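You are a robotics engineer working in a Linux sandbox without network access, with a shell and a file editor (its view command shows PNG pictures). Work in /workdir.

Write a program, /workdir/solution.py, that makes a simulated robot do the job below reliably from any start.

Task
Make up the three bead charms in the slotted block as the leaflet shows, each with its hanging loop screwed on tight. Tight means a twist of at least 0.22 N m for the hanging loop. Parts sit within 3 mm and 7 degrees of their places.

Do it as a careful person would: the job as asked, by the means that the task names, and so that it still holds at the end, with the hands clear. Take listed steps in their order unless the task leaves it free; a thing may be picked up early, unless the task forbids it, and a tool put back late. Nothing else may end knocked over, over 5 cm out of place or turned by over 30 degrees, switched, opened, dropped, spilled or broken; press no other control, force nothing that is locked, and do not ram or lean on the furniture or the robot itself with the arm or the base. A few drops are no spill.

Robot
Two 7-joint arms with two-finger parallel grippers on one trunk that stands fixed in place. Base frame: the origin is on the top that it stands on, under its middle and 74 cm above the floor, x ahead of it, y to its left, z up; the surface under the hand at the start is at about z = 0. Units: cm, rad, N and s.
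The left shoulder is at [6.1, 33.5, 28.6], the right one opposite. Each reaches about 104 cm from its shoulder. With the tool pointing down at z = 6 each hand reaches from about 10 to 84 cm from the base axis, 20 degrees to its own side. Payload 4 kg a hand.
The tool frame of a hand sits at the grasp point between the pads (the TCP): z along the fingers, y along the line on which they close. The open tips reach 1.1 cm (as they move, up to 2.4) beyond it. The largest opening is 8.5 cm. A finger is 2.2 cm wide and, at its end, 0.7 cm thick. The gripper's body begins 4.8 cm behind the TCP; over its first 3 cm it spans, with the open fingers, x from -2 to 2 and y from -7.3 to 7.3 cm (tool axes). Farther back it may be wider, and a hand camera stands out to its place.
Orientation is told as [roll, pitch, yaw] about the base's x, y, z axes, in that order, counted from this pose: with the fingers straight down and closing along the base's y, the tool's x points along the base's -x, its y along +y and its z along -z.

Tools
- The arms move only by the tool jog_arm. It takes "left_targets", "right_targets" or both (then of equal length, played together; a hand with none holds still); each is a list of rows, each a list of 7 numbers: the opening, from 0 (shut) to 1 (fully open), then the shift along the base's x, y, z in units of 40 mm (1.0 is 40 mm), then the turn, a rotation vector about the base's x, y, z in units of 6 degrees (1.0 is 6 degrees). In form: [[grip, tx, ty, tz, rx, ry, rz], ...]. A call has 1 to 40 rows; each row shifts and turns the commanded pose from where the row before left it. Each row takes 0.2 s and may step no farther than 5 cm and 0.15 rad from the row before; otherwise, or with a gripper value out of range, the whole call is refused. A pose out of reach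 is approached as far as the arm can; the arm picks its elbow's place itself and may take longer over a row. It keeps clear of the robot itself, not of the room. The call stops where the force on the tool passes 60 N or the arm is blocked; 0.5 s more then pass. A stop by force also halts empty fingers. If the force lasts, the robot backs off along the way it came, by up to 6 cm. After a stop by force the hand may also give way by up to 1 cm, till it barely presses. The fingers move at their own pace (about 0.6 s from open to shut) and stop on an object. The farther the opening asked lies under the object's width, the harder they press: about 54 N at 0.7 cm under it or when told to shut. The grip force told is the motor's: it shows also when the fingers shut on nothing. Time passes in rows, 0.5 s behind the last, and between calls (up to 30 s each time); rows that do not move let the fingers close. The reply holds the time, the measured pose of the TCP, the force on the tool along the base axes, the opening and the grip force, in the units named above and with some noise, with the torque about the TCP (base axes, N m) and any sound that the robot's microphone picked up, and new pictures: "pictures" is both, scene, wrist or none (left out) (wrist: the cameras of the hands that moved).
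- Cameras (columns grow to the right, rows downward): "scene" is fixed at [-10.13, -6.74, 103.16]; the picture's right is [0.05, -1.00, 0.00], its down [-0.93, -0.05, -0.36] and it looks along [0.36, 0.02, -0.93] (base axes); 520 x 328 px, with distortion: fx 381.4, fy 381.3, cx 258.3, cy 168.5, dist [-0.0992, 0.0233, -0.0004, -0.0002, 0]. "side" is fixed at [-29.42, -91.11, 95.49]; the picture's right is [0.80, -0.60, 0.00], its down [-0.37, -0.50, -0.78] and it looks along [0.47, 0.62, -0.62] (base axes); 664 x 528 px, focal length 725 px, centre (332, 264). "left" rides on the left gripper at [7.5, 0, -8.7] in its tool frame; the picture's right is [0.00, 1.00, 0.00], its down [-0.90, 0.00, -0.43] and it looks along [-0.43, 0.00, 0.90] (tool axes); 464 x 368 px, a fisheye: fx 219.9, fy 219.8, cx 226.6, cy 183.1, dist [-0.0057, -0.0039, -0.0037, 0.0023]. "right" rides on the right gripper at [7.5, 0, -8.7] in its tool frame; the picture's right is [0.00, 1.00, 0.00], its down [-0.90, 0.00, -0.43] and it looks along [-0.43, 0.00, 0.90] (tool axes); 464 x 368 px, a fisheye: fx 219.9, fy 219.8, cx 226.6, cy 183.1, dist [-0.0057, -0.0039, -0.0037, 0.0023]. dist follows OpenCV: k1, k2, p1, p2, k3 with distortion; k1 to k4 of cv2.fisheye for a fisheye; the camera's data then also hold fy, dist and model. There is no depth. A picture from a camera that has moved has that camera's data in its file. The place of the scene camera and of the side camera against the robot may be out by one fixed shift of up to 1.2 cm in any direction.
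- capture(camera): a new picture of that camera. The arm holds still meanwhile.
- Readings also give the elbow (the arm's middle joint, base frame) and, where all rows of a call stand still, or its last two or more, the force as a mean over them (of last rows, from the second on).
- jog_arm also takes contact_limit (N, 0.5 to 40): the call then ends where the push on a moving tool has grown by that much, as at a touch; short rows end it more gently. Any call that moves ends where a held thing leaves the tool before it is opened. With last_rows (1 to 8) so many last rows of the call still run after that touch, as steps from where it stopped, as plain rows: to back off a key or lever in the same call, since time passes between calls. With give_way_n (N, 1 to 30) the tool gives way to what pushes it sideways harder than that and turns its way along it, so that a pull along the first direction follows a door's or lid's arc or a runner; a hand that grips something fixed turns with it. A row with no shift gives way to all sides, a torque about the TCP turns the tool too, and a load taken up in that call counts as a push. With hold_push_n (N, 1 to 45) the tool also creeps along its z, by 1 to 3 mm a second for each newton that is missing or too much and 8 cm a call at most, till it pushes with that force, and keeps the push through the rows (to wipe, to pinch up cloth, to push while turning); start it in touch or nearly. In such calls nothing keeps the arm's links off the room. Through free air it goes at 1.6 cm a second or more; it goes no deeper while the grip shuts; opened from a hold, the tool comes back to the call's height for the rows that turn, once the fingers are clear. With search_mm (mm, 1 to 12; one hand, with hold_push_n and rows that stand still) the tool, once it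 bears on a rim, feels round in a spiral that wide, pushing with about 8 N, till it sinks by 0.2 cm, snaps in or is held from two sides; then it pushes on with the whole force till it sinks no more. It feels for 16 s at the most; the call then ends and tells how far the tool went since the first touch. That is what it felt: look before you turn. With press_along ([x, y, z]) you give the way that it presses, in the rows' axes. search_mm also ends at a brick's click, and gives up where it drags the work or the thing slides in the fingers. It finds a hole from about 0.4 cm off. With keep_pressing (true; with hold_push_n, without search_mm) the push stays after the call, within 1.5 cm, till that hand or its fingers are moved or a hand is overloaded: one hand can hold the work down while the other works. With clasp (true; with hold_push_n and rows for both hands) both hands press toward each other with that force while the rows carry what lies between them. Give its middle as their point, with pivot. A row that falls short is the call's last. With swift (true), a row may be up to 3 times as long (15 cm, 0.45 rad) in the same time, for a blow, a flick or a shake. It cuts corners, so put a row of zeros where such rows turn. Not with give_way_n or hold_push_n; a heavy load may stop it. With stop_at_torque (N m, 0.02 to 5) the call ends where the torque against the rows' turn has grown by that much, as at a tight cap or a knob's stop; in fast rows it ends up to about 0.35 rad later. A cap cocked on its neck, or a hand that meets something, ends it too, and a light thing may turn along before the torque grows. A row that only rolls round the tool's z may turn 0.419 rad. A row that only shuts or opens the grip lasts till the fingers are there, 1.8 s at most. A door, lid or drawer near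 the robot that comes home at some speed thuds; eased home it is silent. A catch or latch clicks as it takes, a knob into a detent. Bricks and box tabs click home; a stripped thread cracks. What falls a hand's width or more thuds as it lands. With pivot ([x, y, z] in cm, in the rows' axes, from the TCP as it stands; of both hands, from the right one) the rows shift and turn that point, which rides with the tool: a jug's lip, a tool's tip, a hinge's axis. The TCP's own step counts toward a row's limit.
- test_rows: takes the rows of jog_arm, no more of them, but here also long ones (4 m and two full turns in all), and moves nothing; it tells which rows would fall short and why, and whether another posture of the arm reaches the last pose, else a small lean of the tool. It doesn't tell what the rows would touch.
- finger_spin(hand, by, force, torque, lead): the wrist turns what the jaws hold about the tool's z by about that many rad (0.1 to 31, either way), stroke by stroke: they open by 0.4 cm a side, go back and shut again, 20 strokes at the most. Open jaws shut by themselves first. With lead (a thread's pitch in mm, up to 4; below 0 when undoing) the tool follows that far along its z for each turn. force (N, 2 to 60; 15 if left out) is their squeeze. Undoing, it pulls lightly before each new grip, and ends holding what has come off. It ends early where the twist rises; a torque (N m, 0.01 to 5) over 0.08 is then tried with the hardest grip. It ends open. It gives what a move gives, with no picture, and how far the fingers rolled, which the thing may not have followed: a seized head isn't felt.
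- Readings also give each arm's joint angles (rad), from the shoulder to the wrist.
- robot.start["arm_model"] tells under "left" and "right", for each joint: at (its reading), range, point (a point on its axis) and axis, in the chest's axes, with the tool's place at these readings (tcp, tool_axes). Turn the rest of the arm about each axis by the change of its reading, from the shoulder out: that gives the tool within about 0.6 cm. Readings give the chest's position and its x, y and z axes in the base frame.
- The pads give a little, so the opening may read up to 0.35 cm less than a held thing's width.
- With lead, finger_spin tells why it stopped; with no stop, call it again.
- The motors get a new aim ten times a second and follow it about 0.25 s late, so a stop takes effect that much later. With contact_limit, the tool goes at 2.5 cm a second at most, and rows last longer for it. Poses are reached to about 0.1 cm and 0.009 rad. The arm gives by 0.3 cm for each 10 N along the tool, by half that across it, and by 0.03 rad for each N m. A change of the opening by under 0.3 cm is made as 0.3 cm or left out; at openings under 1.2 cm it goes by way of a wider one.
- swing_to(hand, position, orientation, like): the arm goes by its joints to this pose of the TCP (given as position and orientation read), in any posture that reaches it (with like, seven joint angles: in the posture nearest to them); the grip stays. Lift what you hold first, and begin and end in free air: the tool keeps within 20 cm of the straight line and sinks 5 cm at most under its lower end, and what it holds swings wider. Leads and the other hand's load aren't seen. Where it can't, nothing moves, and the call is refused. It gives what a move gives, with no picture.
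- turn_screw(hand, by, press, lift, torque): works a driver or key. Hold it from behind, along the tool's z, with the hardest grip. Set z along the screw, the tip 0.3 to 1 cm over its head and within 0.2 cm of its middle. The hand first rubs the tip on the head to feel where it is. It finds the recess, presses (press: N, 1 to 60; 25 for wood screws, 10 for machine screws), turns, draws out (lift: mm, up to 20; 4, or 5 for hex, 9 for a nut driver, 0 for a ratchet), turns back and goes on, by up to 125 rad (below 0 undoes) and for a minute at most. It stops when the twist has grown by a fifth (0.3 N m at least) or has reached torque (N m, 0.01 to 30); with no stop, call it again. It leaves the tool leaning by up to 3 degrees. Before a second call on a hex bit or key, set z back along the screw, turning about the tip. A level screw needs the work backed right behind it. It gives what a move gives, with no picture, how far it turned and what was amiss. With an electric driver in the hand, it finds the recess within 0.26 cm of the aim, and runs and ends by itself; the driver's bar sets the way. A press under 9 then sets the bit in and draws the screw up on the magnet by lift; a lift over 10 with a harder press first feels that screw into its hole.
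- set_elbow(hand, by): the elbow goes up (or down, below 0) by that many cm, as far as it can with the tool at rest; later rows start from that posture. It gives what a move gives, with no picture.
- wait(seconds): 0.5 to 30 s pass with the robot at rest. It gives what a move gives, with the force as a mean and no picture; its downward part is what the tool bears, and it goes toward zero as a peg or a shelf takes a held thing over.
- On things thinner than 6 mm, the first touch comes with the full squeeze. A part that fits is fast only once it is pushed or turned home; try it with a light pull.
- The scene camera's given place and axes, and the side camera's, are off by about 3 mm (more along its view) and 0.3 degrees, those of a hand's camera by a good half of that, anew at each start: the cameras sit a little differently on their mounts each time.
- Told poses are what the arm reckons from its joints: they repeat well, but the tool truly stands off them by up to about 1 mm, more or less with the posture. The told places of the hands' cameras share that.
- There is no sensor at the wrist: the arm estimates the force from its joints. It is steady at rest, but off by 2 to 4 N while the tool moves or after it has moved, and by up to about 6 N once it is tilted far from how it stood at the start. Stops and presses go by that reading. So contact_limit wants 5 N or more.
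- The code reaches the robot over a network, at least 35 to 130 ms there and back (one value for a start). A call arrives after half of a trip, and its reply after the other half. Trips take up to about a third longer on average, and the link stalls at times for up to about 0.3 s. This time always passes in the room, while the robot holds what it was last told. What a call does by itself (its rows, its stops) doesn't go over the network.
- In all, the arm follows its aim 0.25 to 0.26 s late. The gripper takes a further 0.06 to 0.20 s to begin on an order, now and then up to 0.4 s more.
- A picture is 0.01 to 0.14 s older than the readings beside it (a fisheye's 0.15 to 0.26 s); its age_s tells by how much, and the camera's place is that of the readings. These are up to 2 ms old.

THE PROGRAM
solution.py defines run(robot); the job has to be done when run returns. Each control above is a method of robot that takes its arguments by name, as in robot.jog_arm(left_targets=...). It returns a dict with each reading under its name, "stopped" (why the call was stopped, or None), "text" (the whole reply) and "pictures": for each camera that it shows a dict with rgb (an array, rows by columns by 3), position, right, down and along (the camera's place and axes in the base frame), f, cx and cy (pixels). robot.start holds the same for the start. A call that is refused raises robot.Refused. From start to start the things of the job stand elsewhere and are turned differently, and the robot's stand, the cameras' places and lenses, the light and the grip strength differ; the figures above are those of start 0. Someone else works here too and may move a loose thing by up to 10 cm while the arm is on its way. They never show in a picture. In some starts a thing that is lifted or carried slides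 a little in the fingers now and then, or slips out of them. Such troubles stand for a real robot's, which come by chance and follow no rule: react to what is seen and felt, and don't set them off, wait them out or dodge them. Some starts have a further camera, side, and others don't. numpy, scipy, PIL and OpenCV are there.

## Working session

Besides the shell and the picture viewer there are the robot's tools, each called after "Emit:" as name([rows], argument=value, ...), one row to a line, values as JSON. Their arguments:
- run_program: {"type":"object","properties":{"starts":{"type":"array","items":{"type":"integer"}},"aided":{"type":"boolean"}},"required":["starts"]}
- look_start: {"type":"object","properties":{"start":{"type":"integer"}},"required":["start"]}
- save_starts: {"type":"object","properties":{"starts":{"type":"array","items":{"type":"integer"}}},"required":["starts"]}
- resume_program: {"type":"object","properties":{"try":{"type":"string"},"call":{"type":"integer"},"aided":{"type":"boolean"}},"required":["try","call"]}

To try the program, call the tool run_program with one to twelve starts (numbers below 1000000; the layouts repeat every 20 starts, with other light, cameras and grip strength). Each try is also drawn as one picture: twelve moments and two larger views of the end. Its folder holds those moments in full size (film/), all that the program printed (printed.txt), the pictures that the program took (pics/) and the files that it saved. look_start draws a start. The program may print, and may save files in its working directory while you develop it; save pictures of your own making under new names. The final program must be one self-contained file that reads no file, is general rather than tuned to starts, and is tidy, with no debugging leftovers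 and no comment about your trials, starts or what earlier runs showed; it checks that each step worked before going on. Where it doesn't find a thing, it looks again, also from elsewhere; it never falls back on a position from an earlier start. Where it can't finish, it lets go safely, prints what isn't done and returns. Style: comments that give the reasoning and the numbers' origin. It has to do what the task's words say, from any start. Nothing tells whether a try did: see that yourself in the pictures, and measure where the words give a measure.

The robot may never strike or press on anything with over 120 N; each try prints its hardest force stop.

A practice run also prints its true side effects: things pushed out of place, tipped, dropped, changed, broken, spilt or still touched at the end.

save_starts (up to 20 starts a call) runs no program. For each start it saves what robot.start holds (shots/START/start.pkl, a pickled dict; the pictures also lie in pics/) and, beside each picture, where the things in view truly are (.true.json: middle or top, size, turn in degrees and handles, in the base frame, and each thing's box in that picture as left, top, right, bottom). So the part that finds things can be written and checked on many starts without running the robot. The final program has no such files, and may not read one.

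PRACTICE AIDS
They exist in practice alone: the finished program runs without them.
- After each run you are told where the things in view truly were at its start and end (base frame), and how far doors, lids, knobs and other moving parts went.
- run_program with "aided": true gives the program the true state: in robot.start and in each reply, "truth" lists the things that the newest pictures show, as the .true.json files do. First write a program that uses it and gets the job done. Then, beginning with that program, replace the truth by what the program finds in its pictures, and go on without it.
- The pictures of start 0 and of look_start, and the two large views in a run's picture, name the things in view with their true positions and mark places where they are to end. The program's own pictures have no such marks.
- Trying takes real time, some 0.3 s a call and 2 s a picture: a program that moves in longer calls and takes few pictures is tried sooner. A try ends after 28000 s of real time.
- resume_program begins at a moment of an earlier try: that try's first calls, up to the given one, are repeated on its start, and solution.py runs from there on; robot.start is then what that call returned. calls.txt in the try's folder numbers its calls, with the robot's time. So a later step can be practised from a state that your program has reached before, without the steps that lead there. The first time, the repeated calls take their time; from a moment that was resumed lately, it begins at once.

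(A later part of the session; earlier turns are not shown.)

```bash
cd /workdir && cat src/20_block.py src/30_brass.py src/40_beads.py src/90_dev.py; cat dev.py lib.py mk.sh
```

```text
# ---------------------------------------------------------------- finding the block

# What is measured on the block: its three white labels and its three dark slots.
MARKS = ([((LABEL_X, y, LABEL_Z), LABEL_SIZE, 1) for y in SLOT_Y]
         + [((0.0, y, BLOCK_TOP), SLOT_SIZE, -1) for y in SLOT_Y])


def spot_block(view):
    """Rough poses for the block in a wide view, the likeliest first: three bright patches in a
    row, with a dark strip (the wood) beside them."""
    per_cm, found = 6, []
    shade = np.log(view.grey() + 10)
    for yaw in range(-40, 41, 4):
        plane = level(*view.hand.at[:2], LABEL_Z, yaw)
        cells = sheet(plane, 30, 40, per_cm)
        image = view.sample(shade, cells)
        seen = cv2.erode(view.sample(view.clear, cells), np.ones((11, 11)))
        patch = cv2.blur(image, (11, 7))

        def shifted(values, x, y):
            return np.roll(values, (-round(x * per_cm), -round(y * per_cm)), (0, 1))

        beside = [shifted(patch, x, y) for x, y in ((0, 2.2), (0, -2.2), (2.2, 0), (2.2, 2), (2.2, -2), (5, 0))]
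        label = np.where(seen > 0.99, patch - np.max(beside, axis=0), 0)
        score = np.min([shifted(label, LABEL_X, y) for y in SLOT_Y], axis=0)
        i, j = np.unravel_index(score.argmax(), score.shape)
        found.append((score[i, j], level(*cells[i, j, :2], 0, yaw)))
    poses = []
    for score, pose in sorted(found, key=lambda item: -item[0]):
        if score > 0.2 and all(apart(pose.at, other.at) > 4 for other in poses):
            poses.append(pose)
    return poses


def measure_marks(view, block, play):
    """The picture places of those marks that are in sight, by their number in MARKS."""
    grey, pixels = view.grey(), {}
    for number, (place, size, sign) in enumerate(MARKS):
        guess = Pose(points_of(block, place), block.axes)
        at, contrast = centre_on(view, sign * grey, guess, from_rectangle(size), np.array(size) / 2, play)
        if contrast > 0.12 * view.sample(grey, sheet(guess, 1.2, 1.4, 5)).mean():
            pixels[number] = view.project(at)
    return pixels


def white_of(view, block):
    """Gains for red, green and blue that make the labels' paper neutral."""
    paper = np.vstack([view.sample(view.raw.astype(np.float32), sheet(chain(block, level(*place)), 0.6, 0.8, 10))
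                       .reshape(-1, 3) for place, _, sign in MARKS if sign > 0])
    colour = paper[paper.sum(1) > np.median(paper.sum(1))].mean(0)
    return colour.mean() / colour


def adjust(sightings, block, mount, mount_known):
    """Fits the block's pose, and unless it is known the camera's mount, to the marks measured in
    several views. Views at different yaws tell the two apart. Returns both and the misfit in pixels."""
    marks = np.array([place for place, _, _ in MARKS])
    # A camera sits within about 0.17 cm and 0.003 rad of its told place; the arm's height is good to 0.06 cm.
    spread = np.array([5, 5, 0.06, 20] + [0.17] * 3 + [0.003] * 3) * np.where(np.arange(10) > 3, not mount_known, 1)

    def unpack(values):
        step = values * spread
        return (Pose(block.at * (1, 1, 0) + step[:3], turn(Z, step[3]) @ block.axes),
                Pose(mount.at + step[4:7], Rotation.from_rotvec(step[7:]).as_matrix() @ mount.axes))

    def misses(values):
        pose, camera = unpack(values)
        return np.concatenate([view.project(points_of(pose, marks[number]), chain(view.hand, camera)) - pixel
                               for view, pixels in sightings for number, pixel in pixels.items()])

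    values = least_squares(lambda v: np.r_[misses(v) / 0.5, v], np.zeros(10), loss='soft_l1', f_scale=2).x
    return (*unpack(values), 1.5 * np.median(np.abs(misses(values))))


# ---------------------------------------------------------------- finding the brass parts

def drum(radius, low, high, sides=12):
    turns = np.linspace(0, 2 * np.pi, sides, endpoint=False)
    return np.array([(radius * np.cos(t), radius * np.sin(t), z) for t in turns for z in (low, high)])


def rod_shape(low, high):
    """In short lengths, as the fisheye bends straight lines."""
    cuts = np.linspace(low, high, int(np.ceil((high - low) / 2)) + 1)
    return [drum(ROD_RADIUS, a, b) for a, b in zip(cuts, cuts[1:])]


def ring_shape(radius=0.62, wire=0.08):
    def section(t):
        return [((radius + wire * np.cos(u)) * np.cos(t), wire * np.sin(u),
                 RING_MIDDLE + (radius + wire * np.cos(u)) * np.sin(t)) for u in np.arange(6) * np.pi / 3]
    turns = np.linspace(0, 2 * np.pi, 13)
    return [np.array(section(a) + section(b)) for a, b in zip(turns, turns[1:])]


# A shape is a list of convex pieces, each given by its corners. The loop's ring lies in its x-z plane.
PADDLE_SHAPE = [np.array([(x, side * y, z) for x in (-0.22, 0.22) for side in (-1, 1)
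                          for y, z in ((0.7, 0), (1.1, 0.4), (1.1, 1.85), (0.45, 2.8))]),
                drum(0.45, 2.8, COLLAR_TOP)]
BAR_SHAPE = PADDLE_SHAPE + rod_shape(COLLAR_TOP, BAR_LENGTH)
LOOP_SHAPE = [drum(0.65, 0, 1.15, 16)] + ring_shape()


class Window:
    """The part of a view around a brass part, to compare with the part's outline at a trial pose."""
    FINE = 4        # outlines are drawn this many times finer than the picture

    def __init__(self, view, shape, pose, margin, hidden=()):
        self.view = view
        pixels = view.project(points_of(pose, np.vstack(shape)))
        limit = np.array(view.clear.shape[::-1])
        self.low = np.clip(pixels.min(0) - margin, 0, limit - 2).astype(int)
        self.high = np.clip(pixels.max(0) + margin, self.low + 2, limit).astype(int)
        part = np.s_[self.low[1]:self.high[1], self.low[0]:self.high[0]]
        self.brass, self.clear = view.brass()[part], view.clear[part]
        if hidden:
            self.clear = self.clear * (self.draw(hidden, level(0, 0, 0)) < 0.01)

    def draw(self, shape, pose):
        size = self.high - self.low
        canvas = np.zeros((size[1] * self.FINE, size[0] * self.FINE), np.uint8)
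        pixels = self.view.project(points_of(pose, np.vstack(shape))) - self.low
        corners = np.round(((pixels + 0.5) * self.FINE - 0.5) * 16).astype(np.int32)
        for piece in np.split(corners, np.cumsum([len(piece) for piece in shape])[:-1]):
            cv2.fillConvexPoly(canvas, cv2.convexHull(piece), 255, cv2.LINE_8, 4)
        return cv2.resize(canvas, tuple(int(n) for n in size), interpolation=cv2.INTER_AREA) / np.float32(255)

    def expect(self, shape, pose, blur):
        """Takes the brass's level from inside the outline and the ground's from around it."""
        inside = self.draw(shape, pose)
        around = self.clear * (cv2.GaussianBlur(inside, (0, 0), blur) < 0.06)
        self.ground = (cv2.GaussianBlur(np.minimum(self.brass, 0.55) * around, (0, 0), 2 + blur)
                       / (cv2.GaussianBlur(around, (0, 0), 2 + blur) + 1e-6))
        body = self.brass[(inside > 0.9) & (self.clear > 0)]
        self.level = max(0.65, np.median(body)) if body.size else 1.0
        self.seen = cv2.GaussianBlur(np.minimum(self.brass, 1.1 * self.level) * self.clear, (0, 0), blur - 0.9)
        self.blur = blur

    def model(self, shape, pose):
        cover = cv2.GaussianBlur(self.draw(shape, pose), (0, 0), 0.9)
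        return cover, (self.ground + cover * (self.level - self.ground)) * self.clear

    def misses(self, shape, pose):
        return (cv2.GaussianBlur(self.model(shape, pose)[1], (0, 0), self.blur - 0.9) - self.seen).ravel()

    def tally(self, shape, pose):
        """The misfit near the outline, and what it would be with no part there."""
        cover, model = self.model(shape, pose)
        near = cv2.dilate(cover, np.ones((7, 7))) > 0.3
        return np.array([((image - self.seen)[near] ** 2).sum() for image in (model, self.ground * self.clear)])


def nudged(pose, middle, step):
    """The pose after a shift (cm) and a turn (degrees) about its own axes through `middle`."""
    axes = pose.axes @ Rotation.from_rotvec(np.radians(step[3:])).as_matrix()
    return Pose(points_of(pose, middle + step[:3]) - axes @ middle, axes)


def fit_shape(views, shape, pose, middle, spread, blurs=(3.0, 1.8, 1.2), hidden=()):
    """Moves a shape till its outline matches the brass in the views, from blurred to sharp.
    `spread` is how far it may be off along and about its own axes (0: not at all).
    Returns the pose and how much of the brass there the shape explains (about 0.9 if it is right)."""
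    middle, spread = np.array(middle, float), np.array(spread, float)
    free, step = np.flatnonzero(spread), np.zeros(6)
    probes = np.diag([0.04] * 3 + [np.degrees(0.04 / np.abs(np.vstack(shape) - middle).max())] * 2 + [3.0])
    windows = [Window(view, shape, pose, 24, hidden) for view in views]

    def misses(trial):
        # Neighbouring pixels err together, hence the low weight against `spread`.
        placed = nudged(pose, middle, trial)
        return np.concatenate([window.misses(shape, placed) for window in windows] + [0.5 * trial[free] / spread[free]])

    for blur in blurs:
        for _ in range(4):
            for window in windows:
                window.expect(shape, nudged(pose, middle, step), blur)
            slopes = np.array([(misses(step + probes[k]) - misses(step - probes[k])) / 2 for k in free])
            change = np.linalg.solve(slopes @ slopes.T, -slopes @ misses(step))
            step[free] += np.clip(change, -8, 8) * probes[free, free]
            if np.abs(change).max() < 0.1 * blur:
                break
    pose = nudged(pose, middle, step)
    left, whole = sum(window.tally(shape, pose) for window in windows)
    return pose, 1 - left / max(whole, 1e-6)


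def lying(at, yaw):
    """The pose of a bar or loop that lies level with its z along `yaw` and its x down."""
    return Pose(np.asarray(at, float), turn(Z, yaw) @ turn(Y, 90))


def spot_brass(view, z):
    """Rough poses of the bars, and places of other small brass things, that lie at about height z."""
    per_cm, plane = 8, level(*view.hand.at[:2], z)
    cells = sheet(plane, 28, 32, per_cm)
    brass = view.sample(view.brass() * view.clear, cells)
    radius = np.linalg.norm(sheet(level(0, 0, 0), 2.4, 2.4, per_cm), axis=-1)
    core, rim = (np.float32(mask / mask.sum()) for mask in (radius < 0.6, (radius > 1.8) & (radius < 2.4)))
    blobs = cv2.filter2D(brass, -1, core) - cv2.filter2D(brass, -1, rim)
    turns = np.radians(np.arange(0, 360, 1.5))
    along = np.stack([np.cos(turns), np.sin(turns)], -1)[:, None]
    across = along[..., ::-1] * (-1, 1)
    bars, others = [], []
    for i, j in peaks(blobs, 0.35, 2.2 * per_cm):
        def strip(side):
            spots = np.float32((i, j) + per_cm * (along * np.arange(2.2, 9, 0.2)[:, None] + across * side))
            return cv2.remap(brass, spots[..., 1], spots[..., 0], cv2.INTER_LINEAR)

        # A bar shows as a thin ridge of brass that runs away from its paddle.
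        sides = np.arange(-0.45, 0.46, 0.15)
        ridges = np.array([np.percentile(strip(s) - np.maximum(strip(s - 0.6), strip(s + 0.6)), 35, axis=1)
                           for s in sides])
        side, way = np.unravel_index(ridges.argmax(), ridges.shape)
        if ridges.max() > 0.13:
            end = cells[i, j] + np.r_[sides[side] * across[way, 0] - 1.3 * along[way, 0], 0]
            bars.append(lying(end, np.degrees(turns[way])))
        else:
            others.append(cells[i, j])
    return bars, others


def fit_standing_loop(views, at):
    """The ring's direction is not known, so the fit starts from four."""
    fits = [fit_shape(views, LOOP_SHAPE, level(*at, yaw), (0, 0, 1), (0.5, 0.5, 0, 0, 0, 40))
            for yaw in (0, 45, 90, 135)]
    return max(fits, key=lambda fit: fit[1])


# ---------------------------------------------------------------- finding the beads

Sighting = namedtuple('Sighting', 'at name strength')


def spot_beads(view, middle, half, z=1.4):
    """The beads that lie within `half` of a place, wherever their holes point."""
    per_cm, sectors = 8, 10
    cells = sheet(level(*middle[:2], z), half + 2, half + 2, per_cm)
    rgb, seen = view.sample(view.rgb, cells), view.sample(view.clear, cells)
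    grid = sheet(level(0, 0, 0), 2.4, 2.4, per_cm)
    radius = np.linalg.norm(grid, axis=-1)
    sector = np.floor(np.arctan2(grid[..., 1], grid[..., 0]) / (2 * np.pi) * sectors) % sectors

    def mean(image, mask):
        return cv2.filter2D(image, -1, np.float32(mask / mask.sum()))

    def tops(score, least, name):
        in_sight = mean(seen, radius < BEADS[name].width / 2 + 0.3) > 0.95
        return [Sighting(cells[i, j], name, float(score[i, j] / least)) for i, j in
                peaks(score * in_sight, least, 1.5 * per_cm) if np.abs(cells[i, j] - middle)[:2].max() <= half]

    def stands_out(image, bead):
        """By how much a disc exceeds its surroundings on nearly every side; an edge does so on half at most."""
        edge = bead.width / 2
        inner, outer = (radius > 0.45 * edge) & (radius < 0.9 * edge), (radius > edge + 0.1) & (radius < edge + 0.6)
        steps = [mean(image, inner & (sector == k)) - mean(image, outer & (sector == k)) for k in range(sectors)]
        return np.sort(steps, axis=0)[1:4].mean(0)

    # The big beads are told by their colour.
    hue, saturation, value = cv2.split(cv2.cvtColor(cv2.GaussianBlur(rgb, (0, 0), 0.6), cv2.COLOR_RGB2HSV))
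    saturation *= value / (value + 4)       # the hue of black is noise
    big = []
    for name, (low, high, rich, least) in COLOURS.items():
        match = np.clip(np.minimum(hue - low, high - hue) / 6 + 0.5, 0, 1) * np.clip((saturation - rich) / 0.1 + 0.5, 0, 1)
        big += tops(mean(match, radius < 1.4) - mean(match, (radius > 1.8) & (radius < 2.4)), least, name)

    # A spacer is white on any ground. A dark bead is redder than the mat or darker than the table.
    red, _, blue = cv2.split(np.log(rgb + 12))
    tint = mean(red - blue, radius < 0.7)
    small = tops(stands_out(blue, SPACER) * (np.abs(tint) < 0.25), 0.16, 'spacer')
    small += tops(np.maximum(stands_out(red - blue, DARK), 0.6 * stands_out(-red, DARK)) * (tint > 0.08) * (tint < 0.8),
                  0.15, 'dark')

    beads = []
    for group in (big, small):
        for sighting in sorted(group, key=lambda s: -s.strength):
            if all(apart(sighting.at, other.at) > 0.42 * (BEADS[sighting.name].width + BEADS[other.name].width)
                   for other in beads):
                beads.append(sighting)
    return beads


def find_hole(view, top, bead, play):
    """The middle of a bead's hole in the plane of `top`, and how much darker than its rim it is (0 to 1)."""
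    shade = np.log(view.rgb[..., :2].mean(2) + 10)
    at, contrast = centre_on(view, -shade, top, from_circle(bead.hole), [bead.hole / 2] * 2, play, band=0.1)
    return at, 1 - np.exp(-contrast)




import pickle, sys, time, traceback
np.set_printoptions(suppress=True, precision=2, linewidth=200)
LOG=open('log.txt','w'); NV=[0]; T0=time.time(); NOW=[0]
def _f(a):
    if isinstance(a,Pose): return f'<{a.at.round(2)} z{a.axes[:,2].round(3).tolist()} h{heading(a.axes[:,1])-90:.1f}>'
    if isinstance(a,(float,np.floating)): return f'{a:.2f}'
    return str(a)
def note(*a): print(f'[{NOW[0]:.0f}s v{NV[0]-1}]',*map(_f,a),file=LOG,flush=True)
_take=Arm.take
def take(self,reply):
    self.reply=reply; NOW[0]=reply.get('time_s',0); r=_take(self,reply)
    extra=[l for l in reply.get('text','').split('\n') if l and not l.startswith(('time_s','left_','right_','chest','truth','left joints','right joints'))]
    if extra and reply is not self.robot.start: note('   !',self.side[0],self.pose.at,tool_angles(self.pose.axes).round(),self.joints.round().astype(int),self.force,' | '.join(extra).replace("the force on the tool changed by as much as was asked; the commanded pose now lies on the row's line, as far along as the tool got",'CONTACT')[:260])
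    return r
Arm.take=take
def capture(self):
    self.reply=self.robot.capture(camera=self.side); return self.reply['pictures'][self.side]
Arm.capture=capture
_look=Arm.look
def look(self):
    v=_look(self); p=self.reply['pictures'][self.side]; v.truth=self.reply.get('truth'); v.n=NV[0]; NV[0]+=1
    who=[f.name for f in traceback.extract_stack()[:-1] if f.name not in('run','<module>')][-3:]
    pickle.dump(dict(pic={k:p[k] for k in('rgb','f','fy','cx','cy','dist')},hand=tuple(v.hand),open=v.opening,mount=tuple(self.mount),white=self.white,truth=v.truth,side=self.side,who=who,block=self.block and tuple(self.block)),open(f'v{v.n:03d}.pkl','wb'))
    note('look',self.side[0],who[-2:],v.hand.at.round(1),tool_angles(v.hand.axes).round(),self.joints.round().astype(int))
    return v
Arm.look=look
KIND={'bar':'bar','dark':'dark','spacer':'spacer','loop':'loop'}
def nearest(view,name,at):
    t=[x for x in view.truth or [] if KIND.get(name,'confetti') in x['name']]
    return min(t,key=lambda x:np.linalg.norm(np.array(x['centre'])-at)) if t else None
def dev_truth(view,name,at):
    t=nearest(view,name,at)
    if t: note('   TRUE',name,'err',at-np.r_[t['centre'][:2],t['foot_top_z'][1]],t['tilt'])
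def dev_held(job,arm,name,held,view,slot):
    h={'bar':5.5,'loop':1.4}.get(name) or BEADS[name].height/2
    p=chain(arm.pose,held); c=points_of(p,(0,0,h)); t=nearest(view,name,c)
    if t:
        d=np.array(t['centre'])-c; note('   HELD',name,'true-pred',d,'tool',d@arm.pose.axes,'tilt',t['tilt'],'yaw',t['yaw'],'open',arm.opening)
    return held
_run=run
def run(robot):
    try: _run(robot)
    except Exception: traceback.print_exc(file=sys.stdout)
    print('sim',NOW[0],'real',round(time.time()-T0),'views',NV[0])
# offline access to the program's parts
import glob, pickle, sys, types, numpy as np, cv2
import lib
from lib import save, grid, gain, pk
S=types.ModuleType('S'); exec(compile(''.join(open(f).read() for f in sorted(glob.glob('/workdir/src/[0-8]*.py'))),'sol','exec'),S.__dict__)
globals().update({k:v for k,v in S.__dict__.items() if not k.startswith('__')})
NOM=Pose(np.array([7.5,0,-8.73]),np.array([[0,1,0],[-.9026,0,-.4305],[-.4305,0,.9026]]).T)
def old(p,mount=NOM,white=(1,1,1)):
    v=View(p,Pose(p['tcp'],p['R']),p.get('open',8.5),mount,white); v.truth=p.get('truth'); return v
def u8(a): return np.clip(a,0,255).astype(np.uint8)
def g3(a): return np.repeat(u8(a)[...,None],3,2)
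def things(t,name): return [x for x in t or [] if name in x['name']]
import numpy as np, cv2, pickle, json
from PIL import Image
def axes(p):
    R=np.array([p['right'],p['down'],p['along']],float)
    u,_,vt=np.linalg.svd(R); return u@vt
def project(p,X):
    X=np.asarray(X,float); c=(X-np.asarray(p['position']))@axes(p).T
    f=p['f']; fy=p.get('fy',f); m=p.get('model'); d=p.get('dist')
    if m=='fisheye':
        r=np.hypot(c[...,0],c[...,1]); th=np.arctan2(r,c[...,2]); t2=th*th
        td=th*(1+t2*(d[0]+t2*(d[1]+t2*(d[2]+t2*d[3])))); s=td/np.maximum(r,1e-9)
        x,y=c[...,0]*s,c[...,1]*s
    else:
        x,y=c[...,0]/c[...,2],c[...,1]/c[...,2]
        if d is not None:
            r2=x*x+y*y; k=1+r2*(d[0]+r2*(d[1]+r2*d[4]))
            x,y=x*k+2*d[2]*x*y+d[3]*(r2+2*x*x), y*k+d[2]*(r2+2*y*y)+2*d[3]*x*y
    return np.stack([x*f+p['cx'],y*fy+p['cy']],-1)
def ray(p,uv):
    uv=np.asarray(uv,float); f=p['f']; fy=p.get('fy',f); m=p.get('model'); d=p.get('dist')
    x=(uv[...,0]-p['cx'])/f; y=(uv[...,1]-p['cy'])/fy
    if m=='fisheye':
        td=np.hypot(x,y); th=td.copy()
        for _ in range(8):
            t2=th*th; th=td/(1+t2*(d[0]+t2*(d[1]+t2*(d[2]+t2*d[3]))))
        s=np.sin(th)/np.maximum(td,1e-9); v=np.stack([x*s,y*s,np.cos(th)],-1)
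    else:
        x0,y0=x.copy(),y.copy()
        if d is not None:
            for _ in range(10):
                r2=x*x+y*y; k=1+r2*(d[0]+r2*(d[1]+r2*d[4]))
                x,y=(x0-2*d[2]*x*y-d[3]*(r2+2*x*x))/k,(y0-d[2]*(r2+2*y*y)-2*d[3]*x*y)/k
        v=np.stack([x,y,np.ones_like(x)],-1); v/=np.linalg.norm(v,axis=-1,keepdims=True)
    return v@axes(p)
def on_plane(p,uv,z):
    v=ray(p,uv); o=np.asarray(p['position']); return o+v*((z-o[2])/v[...,2])[...,None]
def tri(obs):
    A=np.zeros((3,3)); b=np.zeros(3)
    for p,uv in obs:
        v=ray(p,uv); M=np.eye(3)-np.outer(v,v); A+=M; b+=M@np.asarray(p['position'])
    return np.linalg.solve(A,b)
def ortho(p,x0,x1,y0,y1,z,ppc=20):
    xs=np.arange(x1,x0,-1/ppc); ys=np.arange(y1,y0,-1/ppc)
    X=np.stack([*np.meshgrid(xs,ys,indexing='ij'),np.full((len(xs),len(ys)),z)],-1)
    uv=project(p,X).astype(np.float32)
    return cv2.remap(p['rgb'],uv[...,0],uv[...,1],cv2.INTER_CUBIC)
def start(s): return pickle.load(open(f'/workdir/shots/{s}/start.pkl','rb'))
def save(name,a,scale=1):
    im=Image.fromarray(np.clip(a,0,255).astype(np.uint8))
    if scale!=1: im=im.resize((int(im.width*scale),int(im.height*scale)),Image.BICUBIC)
    im.save(f'/workdir/v/{name}.png')
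def loadpic(path):
    p=json.load(open(path.replace('.png','.json'))); p['rgb']=np.array(Image.open(path).convert('RGB')); return p
def gain(a,g=1.6): return np.clip(255*(a/255.)**(1/g),0,255).astype(np.uint8)
def pk(run,name):
    import glob
    d=sorted(glob.glob(f'/workdir/runs/{run:03d}_*'))[0] if isinstance(run,int) else run
    return pickle.load(open(f'{d}/{name}.pkl','rb'))
def plane_view(p,o,u,v,w,h,ppc):
    o,u,v=map(np.array,(o,u,v))
    a=(np.arange(int(w*ppc))+.5)/ppc-w/2; b=(np.arange(int(h*ppc))+.5)/ppc-h/2
    X=o+a[None,:,None]*u+b[:,None,None]*v
    uv=project(p,X).astype(np.float32)
    return cv2.remap(p['rgb'],uv[...,0],uv[...,1],cv2.INTER_CUBIC)
def grid(ims,n):
    h=max(i.shape[0] for i in ims); w=max(i.shape[1] for i in ims)
    M=np.zeros((h*((len(ims)+n-1)//n),w*n,3),np.uint8)
    for k,i in enumerate(ims): M[k//n*h:k//n*h+i.shape[0],k%n*w:k%n*w+i.shape[1]]=i
    return M
def ticks(a,x1,y1,ppc):
    a=a.copy()
    for k in range(int(np.ceil(x1-a.shape[0]/ppc)),int(x1)+1):
        r=int(round((x1-k)*ppc)); cv2.line(a,(0,r),(8,r),(255,255,0),1); cv2.putText(a,str(k),(10,r+4),0,.35,(255,255,0),1)
    for k in range(int(np.ceil(y1-a.shape[1]/ppc)),int(y1)+1):
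        c=int(round((y1-k)*ppc)); cv2.line(a,(c,0),(c,8),(255,255,0),1); cv2.putText(a,str(k),(c-6,20),0,.35,(255,255,0),1)
    return a
#!/bin/sh
cd /workdir; cat src/[0-9]*.py > solution.py; python3 -m py_compile solution.py
```

```bash
cd /workdir && ls runs runs/017_start4 | head -60; wc -l runs/017_start4/log.txt; sed -n 100,260p runs/017_start4/log.txt | cut -c1-170
```

```text
runs:
002_start0
003_start0
004_start0
005_start0
006_start0
007_start0
008_start0
009_start0
010_start0
011_start0
012_start0
013_start3
013_start4
013_start5
013_start8
014_start4
015_start4
016_start4
017_start4

runs/017_start4:
calls.txt
film
film.png
log.txt
pics
printed.txt
solution.py
v000.pkl
v001.pkl
v002.pkl
v003.pkl
v004.pkl
v005.pkl
v006.pkl
v007.pkl
v008.pkl
v009.pkl
v010.pkl
v011.pkl
v012.pkl
v013.pkl
v014.pkl
v015.pkl
v016.pkl
v017.pkl
v018.pkl
v019.pkl
v020.pkl
v021.pkl
v022.pkl
v023.pkl
v024.pkl
v025.pkl
v026.pkl
v027.pkl
v028.pkl
v029.pkl
v030.pkl
294 runs/017_start4/log.txt
[340s v27] held hole [-0.1   0.03  0.  ] 0.86 1.59
[340s v27] tip [ 0.01  0.05 11.  ] 0.70
[340s v27]    HELD dark true-pred [-0.    0.01  0.07] tool [ 0.   -0.01 -0.07] tilt 0 yaw 160.00 open 1.59
[351s v27] down 0.12
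[355s v27] swing r [ 17.37 -11.57  17.5 ] [135.   0.   0.] [  62.    3.    0.  132.    0.   45. -107.]
[360s v27]    -> 0.02 [  65.    3.    3.  132.   -1.   45. -106.]
[362s v28] look r ['view_down', 'view_from'] [ 17.4 -11.6   7.7] [135.   0.   0.] [  62   19    0  141    1   20 -108]
[362s v28] hole dark 2.97 [ 22.73 -16.76   1.9 ] 0.73 [-0.01  0.05  0.5 ]
[362s v28] grasp [-135.   -3.    0.] [17, 16, 18, 23, 14, 10, 9, 8, 7, 3, 7, 8, 10, 10, 14, 23, 18, 16]
[363s v28] swing r [ 22.79 -16.7    7.74] [-135.   -3.    0.] [ 44.  20.   0. 140.   0.  23.   1.]
[370s v28]    -> 0.06 [ 42.  20.  -2. 140.   3.  23.  -2.]
[371s v29] look r ['thread_bead', 'pick_bead'] [ 22.7 -16.8   6.1] [-135.   -3.   -0.] [ 41  23  -3 141   3  18  -1]
[371s v29] top [ 22.75 -16.78   1.99] 0.83 [ 0.   -0.08  0.  ]
[371s v29]    TRUE dark err [-0.05 -0.08  0.09] 0
[379s v29] jaws 1.57
[382s v29] swing r [27.8   4.54 17.5 ] [-135.   -3.   -0.] [ 59.  27.   0.  98.   0.  58. -14.]
[384s v29]    -> 0.04 [ 57.  27.  -2.  98.   0.  58. -15.]
[386s v30] look r ['_run_code', 'thread_bead'] [27.8  4.5 16.5] [-135.   -3.   -0.] [ 58  28  -1  99  -1  57 -14]
[386s v30] held hole [-0.09  0.04  0.  ] 0.86 1.57
[386s v30] tip [-0.01  0.02 11.  ] 0.74
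[386s v30]    HELD dark true-pred [0.01 0.02 0.06] tool [ 0.02 -0.01 -0.06] tilt 0 yaw 169.00 open 1.57
[395s v30] down 0.12
[398s v30] swing r [13.72 -9.54 17.5 ] [-165.    0.    0.] [ 72.   3.   0. 132.   0.  45. -57.]
[401s v30]    -> 0.03 [ 71.   3.  -1. 131.   0.  45. -57.]
[403s v31] look r ['view_down', 'view_from'] [13.8 -9.5  7.7] [-165.    0.   -0.] [ 70  20  -1 141   1  19 -57]
[403s v31] hole pink 2.48 [21.15 -7.9   3.  ] 0.61 [ 0.04 -0.1   1.6 ]
[403s v31] grasp [-60.   0.   0.] [78, 72, 30, 27, 30, 68, 74, 73, 65, 47, 55, 34, 25, 42, 23, 22, 28, 68, 77]
[404s v31] swing r [21.15 -7.9   7.67] [-60.   0.   0.] [ 59.  23.   0. 133.   0.  24.  61.]
[411s v31]    -> 0.07 [ 57.  23.  -2. 133.   2.  24.  59.]
[413s v32] look r ['thread_bead', 'pick_bead'] [21.2 -7.9  7.3] [-60.  -0.  -0.] [ 57  24  -2 133   3  23  59]
[413s v32] top [21.17 -7.9   3.01] 0.57 [0.03 0.01 0.  ]
[413s v32]    TRUE pink err [-0.03 -0.1   0.01] 0
[421s v32] jaws 2.65
[424s v32] swing r [27.65 17.42 17.5 ] [-135.   -0.   -0.] [ 66.  39.   0.  76.   0.  66. -21.]
[429s v32]    -> 0.03 [ 66.  39.  -0.  76.  -0.  66. -21.]
[430s v33] look r ['_run_code', 'thread_bead'] [27.7 17.4 16.6] [-135.   -0.   -0.] [ 66  39   0  76   0  65 -21]
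[430s v33] held hole [-0.38  0.05  0.  ] 0.69 2.65
[430s v33] tip [ 0.08  0.04 11.  ] 0.78
[430s v33]    HELD pink true-pred [-0.    0.03  0.32] tool [ 0.02 -0.02 -0.32] tilt 1 yaw 103.00 open 2.65
[439s v33] down -0.01
[442s v33] swing r [ 27.  -17.8  17.5] [-135.    0.    0.] [ 36.   5.   0. 130.   0.  45.   9.]
[445s v33]    -> 0.03 [ 37.   5.   1. 130.  -0.  45.  10.]
[447s v34] look r ['view_down', 'view_from'] [ 27.  -17.9   7.7] [-135.   -0.    0.] [ 36  20   1 139  -1  21  10]
[447s v34] hole yellow 1.30 [ 32.26 -12.65   3.  ] 0.51 [ 0.15 -0.09  1.6 ]
[447s v34] grasp [-135.    0.    0.] [10, 9, 8, 7, 5, 4, 3, 2, 1, 1, 2, 3, 4, 5, 7, 8, 9, 10]
[448s v34] swing r [ 32.26 -12.65   7.74] [-135.    0.    0.] [ 38.  26.   0. 126.   0.  28.   7.]
[450s v34]    -> 0.03 [ 38.  26.   1. 126.  -1.  28.   8.]
[451s v35] look r ['thread_bead', 'pick_bead'] [ 32.2 -12.7   7.3] [-135.   -0.   -0.] [ 38  27   1 126  -1  27   8]
[451s v35] top [ 32.26 -12.65   3.05] 0.57 [-0.02 -0.01  0.  ]
[451s v35]    TRUE yellow err [ 0.06 -0.05  0.05] 0
[460s v35] jaws 2.67
[463s v35] swing r [27.66 10.95 17.5 ] [-135.   -0.    0.] [ 64.  32.   0.  89.   0.  60. -19.]
[465s v35]    -> 0.03 [ 63.  32.  -1.  89.   1.  60. -19.]
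[466s v36] look r ['_run_code', 'thread_bead'] [27.7 11.  16.5] [-135.   -0.    0.] [ 63  32  -1  90   1  58 -20]
[466s v36] held hole [-0.16  0.03  0.  ] 0.64 2.67
[466s v36] tip [ 0.06  0.07 11.  ] 0.63
[466s v36]    HELD yellow true-pred [-0.07  0.02  0.05] tool [-0.03 -0.06 -0.05] tilt 0 yaw -129.00 open 2.67
[475s v36] down 0.04
[478s v36] swing r [ 20.28 -13.61  17.5 ] [150.   0.   0.] [ 54.   3.   0. 132.   0.  45. -84.]
[482s v36]    -> 0.03 [ 56.   2.   3. 133.  -1.  45. -82.]
[484s v37] look r ['view_down', 'view_from'] [ 20.3 -13.6   7.7] [150.   0.   0.] [ 53  19  -1 142   2  19 -85]
[484s v37] hole teal 3.16 [ 26.69 -17.46   3.  ] 0.60 [ 0.07 -0.03  1.6 ]
[484s v37] grasp [-150.    0.    0.] [15, 18, 16, 7, 5, 4, 3, 2, 1, 1, 2, 4, 9, 15, 15, 8, 9, 10]
[485s v37] swing r [ 26.69 -17.46   7.71] [-150.    0.    0.] [ 37.  20.   0. 139.   0.  21.  -7.]
[490s v37]    -> 0.05 [ 36.  21.   0. 139.  -1.  21.  -6.]
[491s v38] look r ['thread_bead', 'pick_bead'] [ 26.6 -17.4   7.4] [-150.    0.    0.] [ 38  21   1 139   0  19  -7]
[491s v38] top [ 26.68 -17.45   3.17] 0.75 [-0.09 -0.03  0.  ]
[491s v38]    TRUE teal err [-0.02 -0.05  0.17] 0
[500s v38] jaws 2.67
[502s v38] swing r [27.72  4.48 17.5 ] [-135.   -0.    0.] [ 60.  25.   0. 100.   0.  55. -15.]
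[505s v38]    -> 0.05 [ 59.  25.  -1. 100.   0.  55. -15.]
[506s v39] look r ['_run_code', 'thread_bead'] [27.6  4.4 16.6] [-135.    0.    0.] [ 59  26  -1 101   1  53 -16]
[506s v39] held hole [-0.11  0.02  0.  ] 0.66 2.67
[506s v39] tip [ 0.04  0.03 11.  ] 0.76
[506s v39]    HELD teal true-pred [ 0.07  0.   -0.04] tool [0.05 0.05 0.04] tilt 1 yaw -65.00 open 2.67
[515s v39] down -0.04
[518s v39] swing r [ 21.25 -13.05  17.5 ] [-135.    0.    0.] [ 53.   4.   0. 131.   0.  45.  -8.]
[520s v39]    -> 0.08 [ 50.   4.  -2. 131.   0.  45.  -7.]
[522s v40] look r ['view_down', 'view_from'] [ 21.2 -13.    7.6] [-135.   -0.    0.] [ 51  20  -2 140   2  20 -10]
[522s v40] hole spacer 5.10 [26.65 -7.85  1.4 ] 0.77 [0.03 0.08 0.  ]
[522s v40] grasp [-135.    0.    0.] [27, 10, 16, 20, 23, 21, 21, 4, 2, 0, 1, 2, 3, 4, 13, 19, 25, 25]
[524s v40] swing r [26.65 -7.85  7.62] [-135.    0.    0.] [ 51.  26.   0. 127.   0.  27.  -6.]
[525s v40]    -> 0.10 [ 49.  26.  -2. 127.   2.  28.  -7.]
[527s v41] look r ['thread_bead', 'pick_bead'] [26.6 -8.   5.5] [-135.    0.    0.] [ 49  29  -2 128   2  23  -8]
[527s v41] top [26.65 -7.85  1.48] 0.73 [-0.04 -0.03  0.  ]
[527s v41]    TRUE spacer err [-0.05 -0.05  0.08] 0
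[534s v41] jaws 2.19
[537s v41] swing r [27.64 17.44 17.5 ] [-135.    0.    0.] [ 67.  39.   0.  76.   0.  66. -22.]
[540s v41]    -> 0.03 [ 66.  39.  -1.  76.   1.  65. -22.]
[541s v42] look r ['_run_code', 'thread_bead'] [27.7 17.5 16.4] [-135.    0.    0.] [ 66  39  -1  77   1  64 -22]
[541s v42] held hole [0.02 0.04 0.  ] 0.74 2.19
[541s v42] tip [ 0.06  0.04 11.  ] 0.68
[541s v42]    HELD spacer true-pred [0.02 0.13 0.02] tool [ 0.11 -0.08 -0.02] tilt 0 yaw -110.00 open 2.19
[547s v42] down 0.00
[550s v42] swing r [ 13.89 -10.66  17.5 ] [165.   0.   0.] [ 71.   2.   0. 133.   0.  45. -86.]
[554s v42]    -> 0.03 [ 72.   2.   2. 133.  -0.  45. -85.]
[556s v43] look r ['view_down', 'view_from'] [ 13.9 -10.7   7.7] [165.   0.  -0.] [ 71  19   1 143  -1  19 -84]
[556s v43] hole spacer 4.34 [ 21.15 -12.7    1.4 ] 0.80 [-0.09 -0.02  0.  ]
[556s v43] grasp [-120.    0.    0.] [10, 10, 9, 8, 7, 5, 4, 3, 2, 1, 1, 2, 3, 4, 5, 7, 8, 9]
[557s v43] swing r [ 21.15 -12.7    7.66] [-120.    0.    0.] [ 53.  20.   0. 140.   0.  20.   7.]
[563s v43]    -> 0.06 [ 52.  20.  -1. 140.   1.  20.   6.]
[564s v44] look r ['thread_bead', 'pick_bead'] [ 21.2 -12.8   5.6] [-120.    0.    0.] [ 52  24  -1 141   1  14   6]
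[564s v44] top [ 21.16 -12.7    1.45] 0.74 [-0.01 -0.03  0.  ]
[564s v44]    TRUE spacer err [-0.04 -0.1   0.05] 0
[572s v44] jaws 2.16
[575s v44] swing r [27.69 10.95 17.5 ] [-135.   -0.   -0.] [ 63.  32.   0.  89.   0.  59. -18.]
[577s v44]    -> 0.07 [ 62.  31.  -2.  89.   1.  59. -19.]
[579s v45] look r ['_run_code', 'thread_bead'] [27.6 11.  16.3] [-135.   -0.   -0.] [ 62  32  -2  90   1  58 -19]
[579s v45] held hole [-0.03  0.04 -0.  ] 0.77 2.16
[579s v45] tip [ 0.03  0.05 11.  ] 0.65
[579s v45]    HELD spacer true-pred [0.02 0.04 0.04] tool [ 0.04 -0.01 -0.04] tilt 0 yaw -75.00 open 2.16
[587s v45] down -0.06
[589s v45] swing r [ 28.29 -23.89  17.5 ] [-120.    0.    0.] [ 22.   2.   0. 132.   0.  45.  38.]
[593s v45]    -> 0.04 [ 24.   2.   3. 133.   0.  45.  38.]
[595s v46] look r ['view_down', 'view_from'] [ 28.3 -23.9   7.7] [-120.   -0.   -0.] [ 22  19   1 142  -2  20  40]
[595s v46] hole spacer 4.85 [ 32.15 -17.47   1.4 ] 0.76 [0.03 0.09 0.  ]
[595s v46] grasp [-150.    0.    0.] [20, 14, 8, 7, 6, 5, 4, 2, 1, 0, 8, 12, 12, 9, 6, 7, 8, 10, 11]
[596s v46] swing r [ 32.15 -17.47   7.71] [-150.    0.    0.] [ 31.  24.   0. 131.   0.  25.  -1.]
[599s v46]    -> 0.04 [ 32.  24.   1. 131.  -1.  25.   1.]
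[601s v47] look r ['thread_bead', 'pick_bead'] [ 32.2 -17.5   5.5] [-150.    0.    0.] [ 31  27   1 132  -1  20   1]
[601s v47] top [ 32.14 -17.46   1.36] 0.71 [0.01 0.02 0.  ]
[601s v47]    TRUE spacer err [-0.06 -0.06 -0.04] 0
[608s v47] jaws 2.16
[611s v47] swing r [27.62  4.39 17.5 ] [-135.   -0.    0.] [ 60.  25.   0. 101.   0.  55. -15.]
[613s v47]    -> 0.07 [ 59.  25.  -1. 101.   1.  54. -15.]
[615s v48] look r ['_run_code', 'thread_bead'] [27.6  4.3 16.4] [-135.   -0.    0.] [ 59  26  -1 101   1  53 -16]
[615s v48] held hole [-0.07  0.04  0.  ] 0.78 2.16
[615s v48] tip [ 0.01  0.01 11.  ] 0.75
[615s v48]    HELD spacer true-pred [0.04 0.05 0.02] tool [ 0.06 -0.   -0.02] tilt 0 yaw -145.00 open 2.16
[622s v48] down 0.09
[625s v48] swing r [ 20.38 -19.3   17.5 ] [-135.    0.    0.] [ 44.  -3.   0. 138.   0.  45.   1.]
[628s v48]    -> 0.03 [ 46.  -3.   3. 138.  -0.  45.   2.]
[629s v49] look r ['view_down', 'view_from'] [ 20.3 -19.3  15.3] [-135.   -0.    0.] [ 46   0   2 141   0  39   1]
[631s v49] swing r [  8.24 -14.    15.32] [180.   0.   0.] [ 83.  -1.   0. 142.   0.  39. -83.]
[636s v49]    -> 0.08 [ 64.  -0. -19. 141.   0.  39. -83.]
[637s v50] look r ['view_down', 'view_from'] [  8.3 -14.   15.4] [180.  -0.  -0.] [ 64  -1 -18 141  -1  39 -81]
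[638s v50] swing r [ 22.1  -22.52  15.37] [120.   0.   0.] [ 33.  -1.   0. 142.   0.  39. -93.]
[641s v50]    -> 0.07 [ 38.  -1.   5. 142.   0.  39. -93.]
[642s v51] look r ['view_down', 'view_from'] [ 22.  -22.5  15.3] [120.   0.  -0.] [ 38  -1   5 142   0  39 -93]
[644s v51] swing r [ 29.38 -35.83  15.33] [-15.   0.   0.] [ -7.   5.   0. 136.   0.  40. 150.]
[658s v51]    -> 0.09 [-20.   5. -14. 135.   2.  39. 169.]
[660s v52] look r ['view_down', 'view_from'] [ 29.3 -35.9   7.7] [-15.   0.  -0.] [-19  20 -15 142  15  19 156]
[660s v52] hole blue 2.47 [ 22.24 -33.8    3.  ] 0.72 [0.09 0.01 1.6 ]
[660s v52] grasp [180. -18.   0.] [33, 27, 23, 19, 19, 18, 19, 20, 23, 30, 36]
[661s v52] swing r [ 22.71 -33.8    7.7 ] [180. -18.   0.] [ -2.  24.   0. 139.   0.  35.   2.]
[669s v52]    -> 0.04 [ -1.  24.   2. 139.  -0.  35.   3.]
[671s v53] look r ['thread_bead', 'pick_bead'] [ 22.7 -33.8   7.5] [180. -18.   0.] [  0  24   2 139   0  35   2]
[671s v53] top [ 22.25 -33.8    2.63] 0.67 [ 0.36 -0.02  0.  ]
[671s v53]    TRUE blue err [-0.05 -0.    0.13] 0
[680s v53] jaws 2.67
[682s v53] swing r [27.95 17.76 17.5 ] [-135.  -18.    0.] [ 64.  53.   0.  50.   0.  94. -19.]
[686s v53]    -> 0.06 [ 62.  53.  -5.  50.  -2.  94. -20.]
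[688s v54] look r ['_run_code', 'thread_bead'] [28.  17.8 16.8] [-135.  -18.    0.] [ 62  54  -5  50  -2  93 -20]
[688s v54] held hole [-0.25  0.04  0.08] 0.77 2.67
[688s v54] tip [ 0.09  0.07 11.  ] 0.80
[688s v54]    HELD blue true-pred [0.01 0.03 0.14] tool [-0.02 -0.01 -0.14] tilt 0 yaw -154.00 open 2.67
[696s v54] down -0.00
[699s v54] swing r [ 22.85 -15.52  17.5 ] [120.   0.   0.] [  46.    3.    0.  132.    0.   45. -106.]
[704s v54]    -> 0.06 [  49.    3.    3.  132.   -0.   45. -105.]
[706s v55] look r ['view_down', 'view_from'] [ 22.8 -15.5   7.7] [120.   0.   0.] [  46   19    0  141    0   19 -106]
[706s v55] hole purple 3.65 [ 26.67 -22.12   3.  ] 0.48 [0.01 0.06 1.6 ]
```

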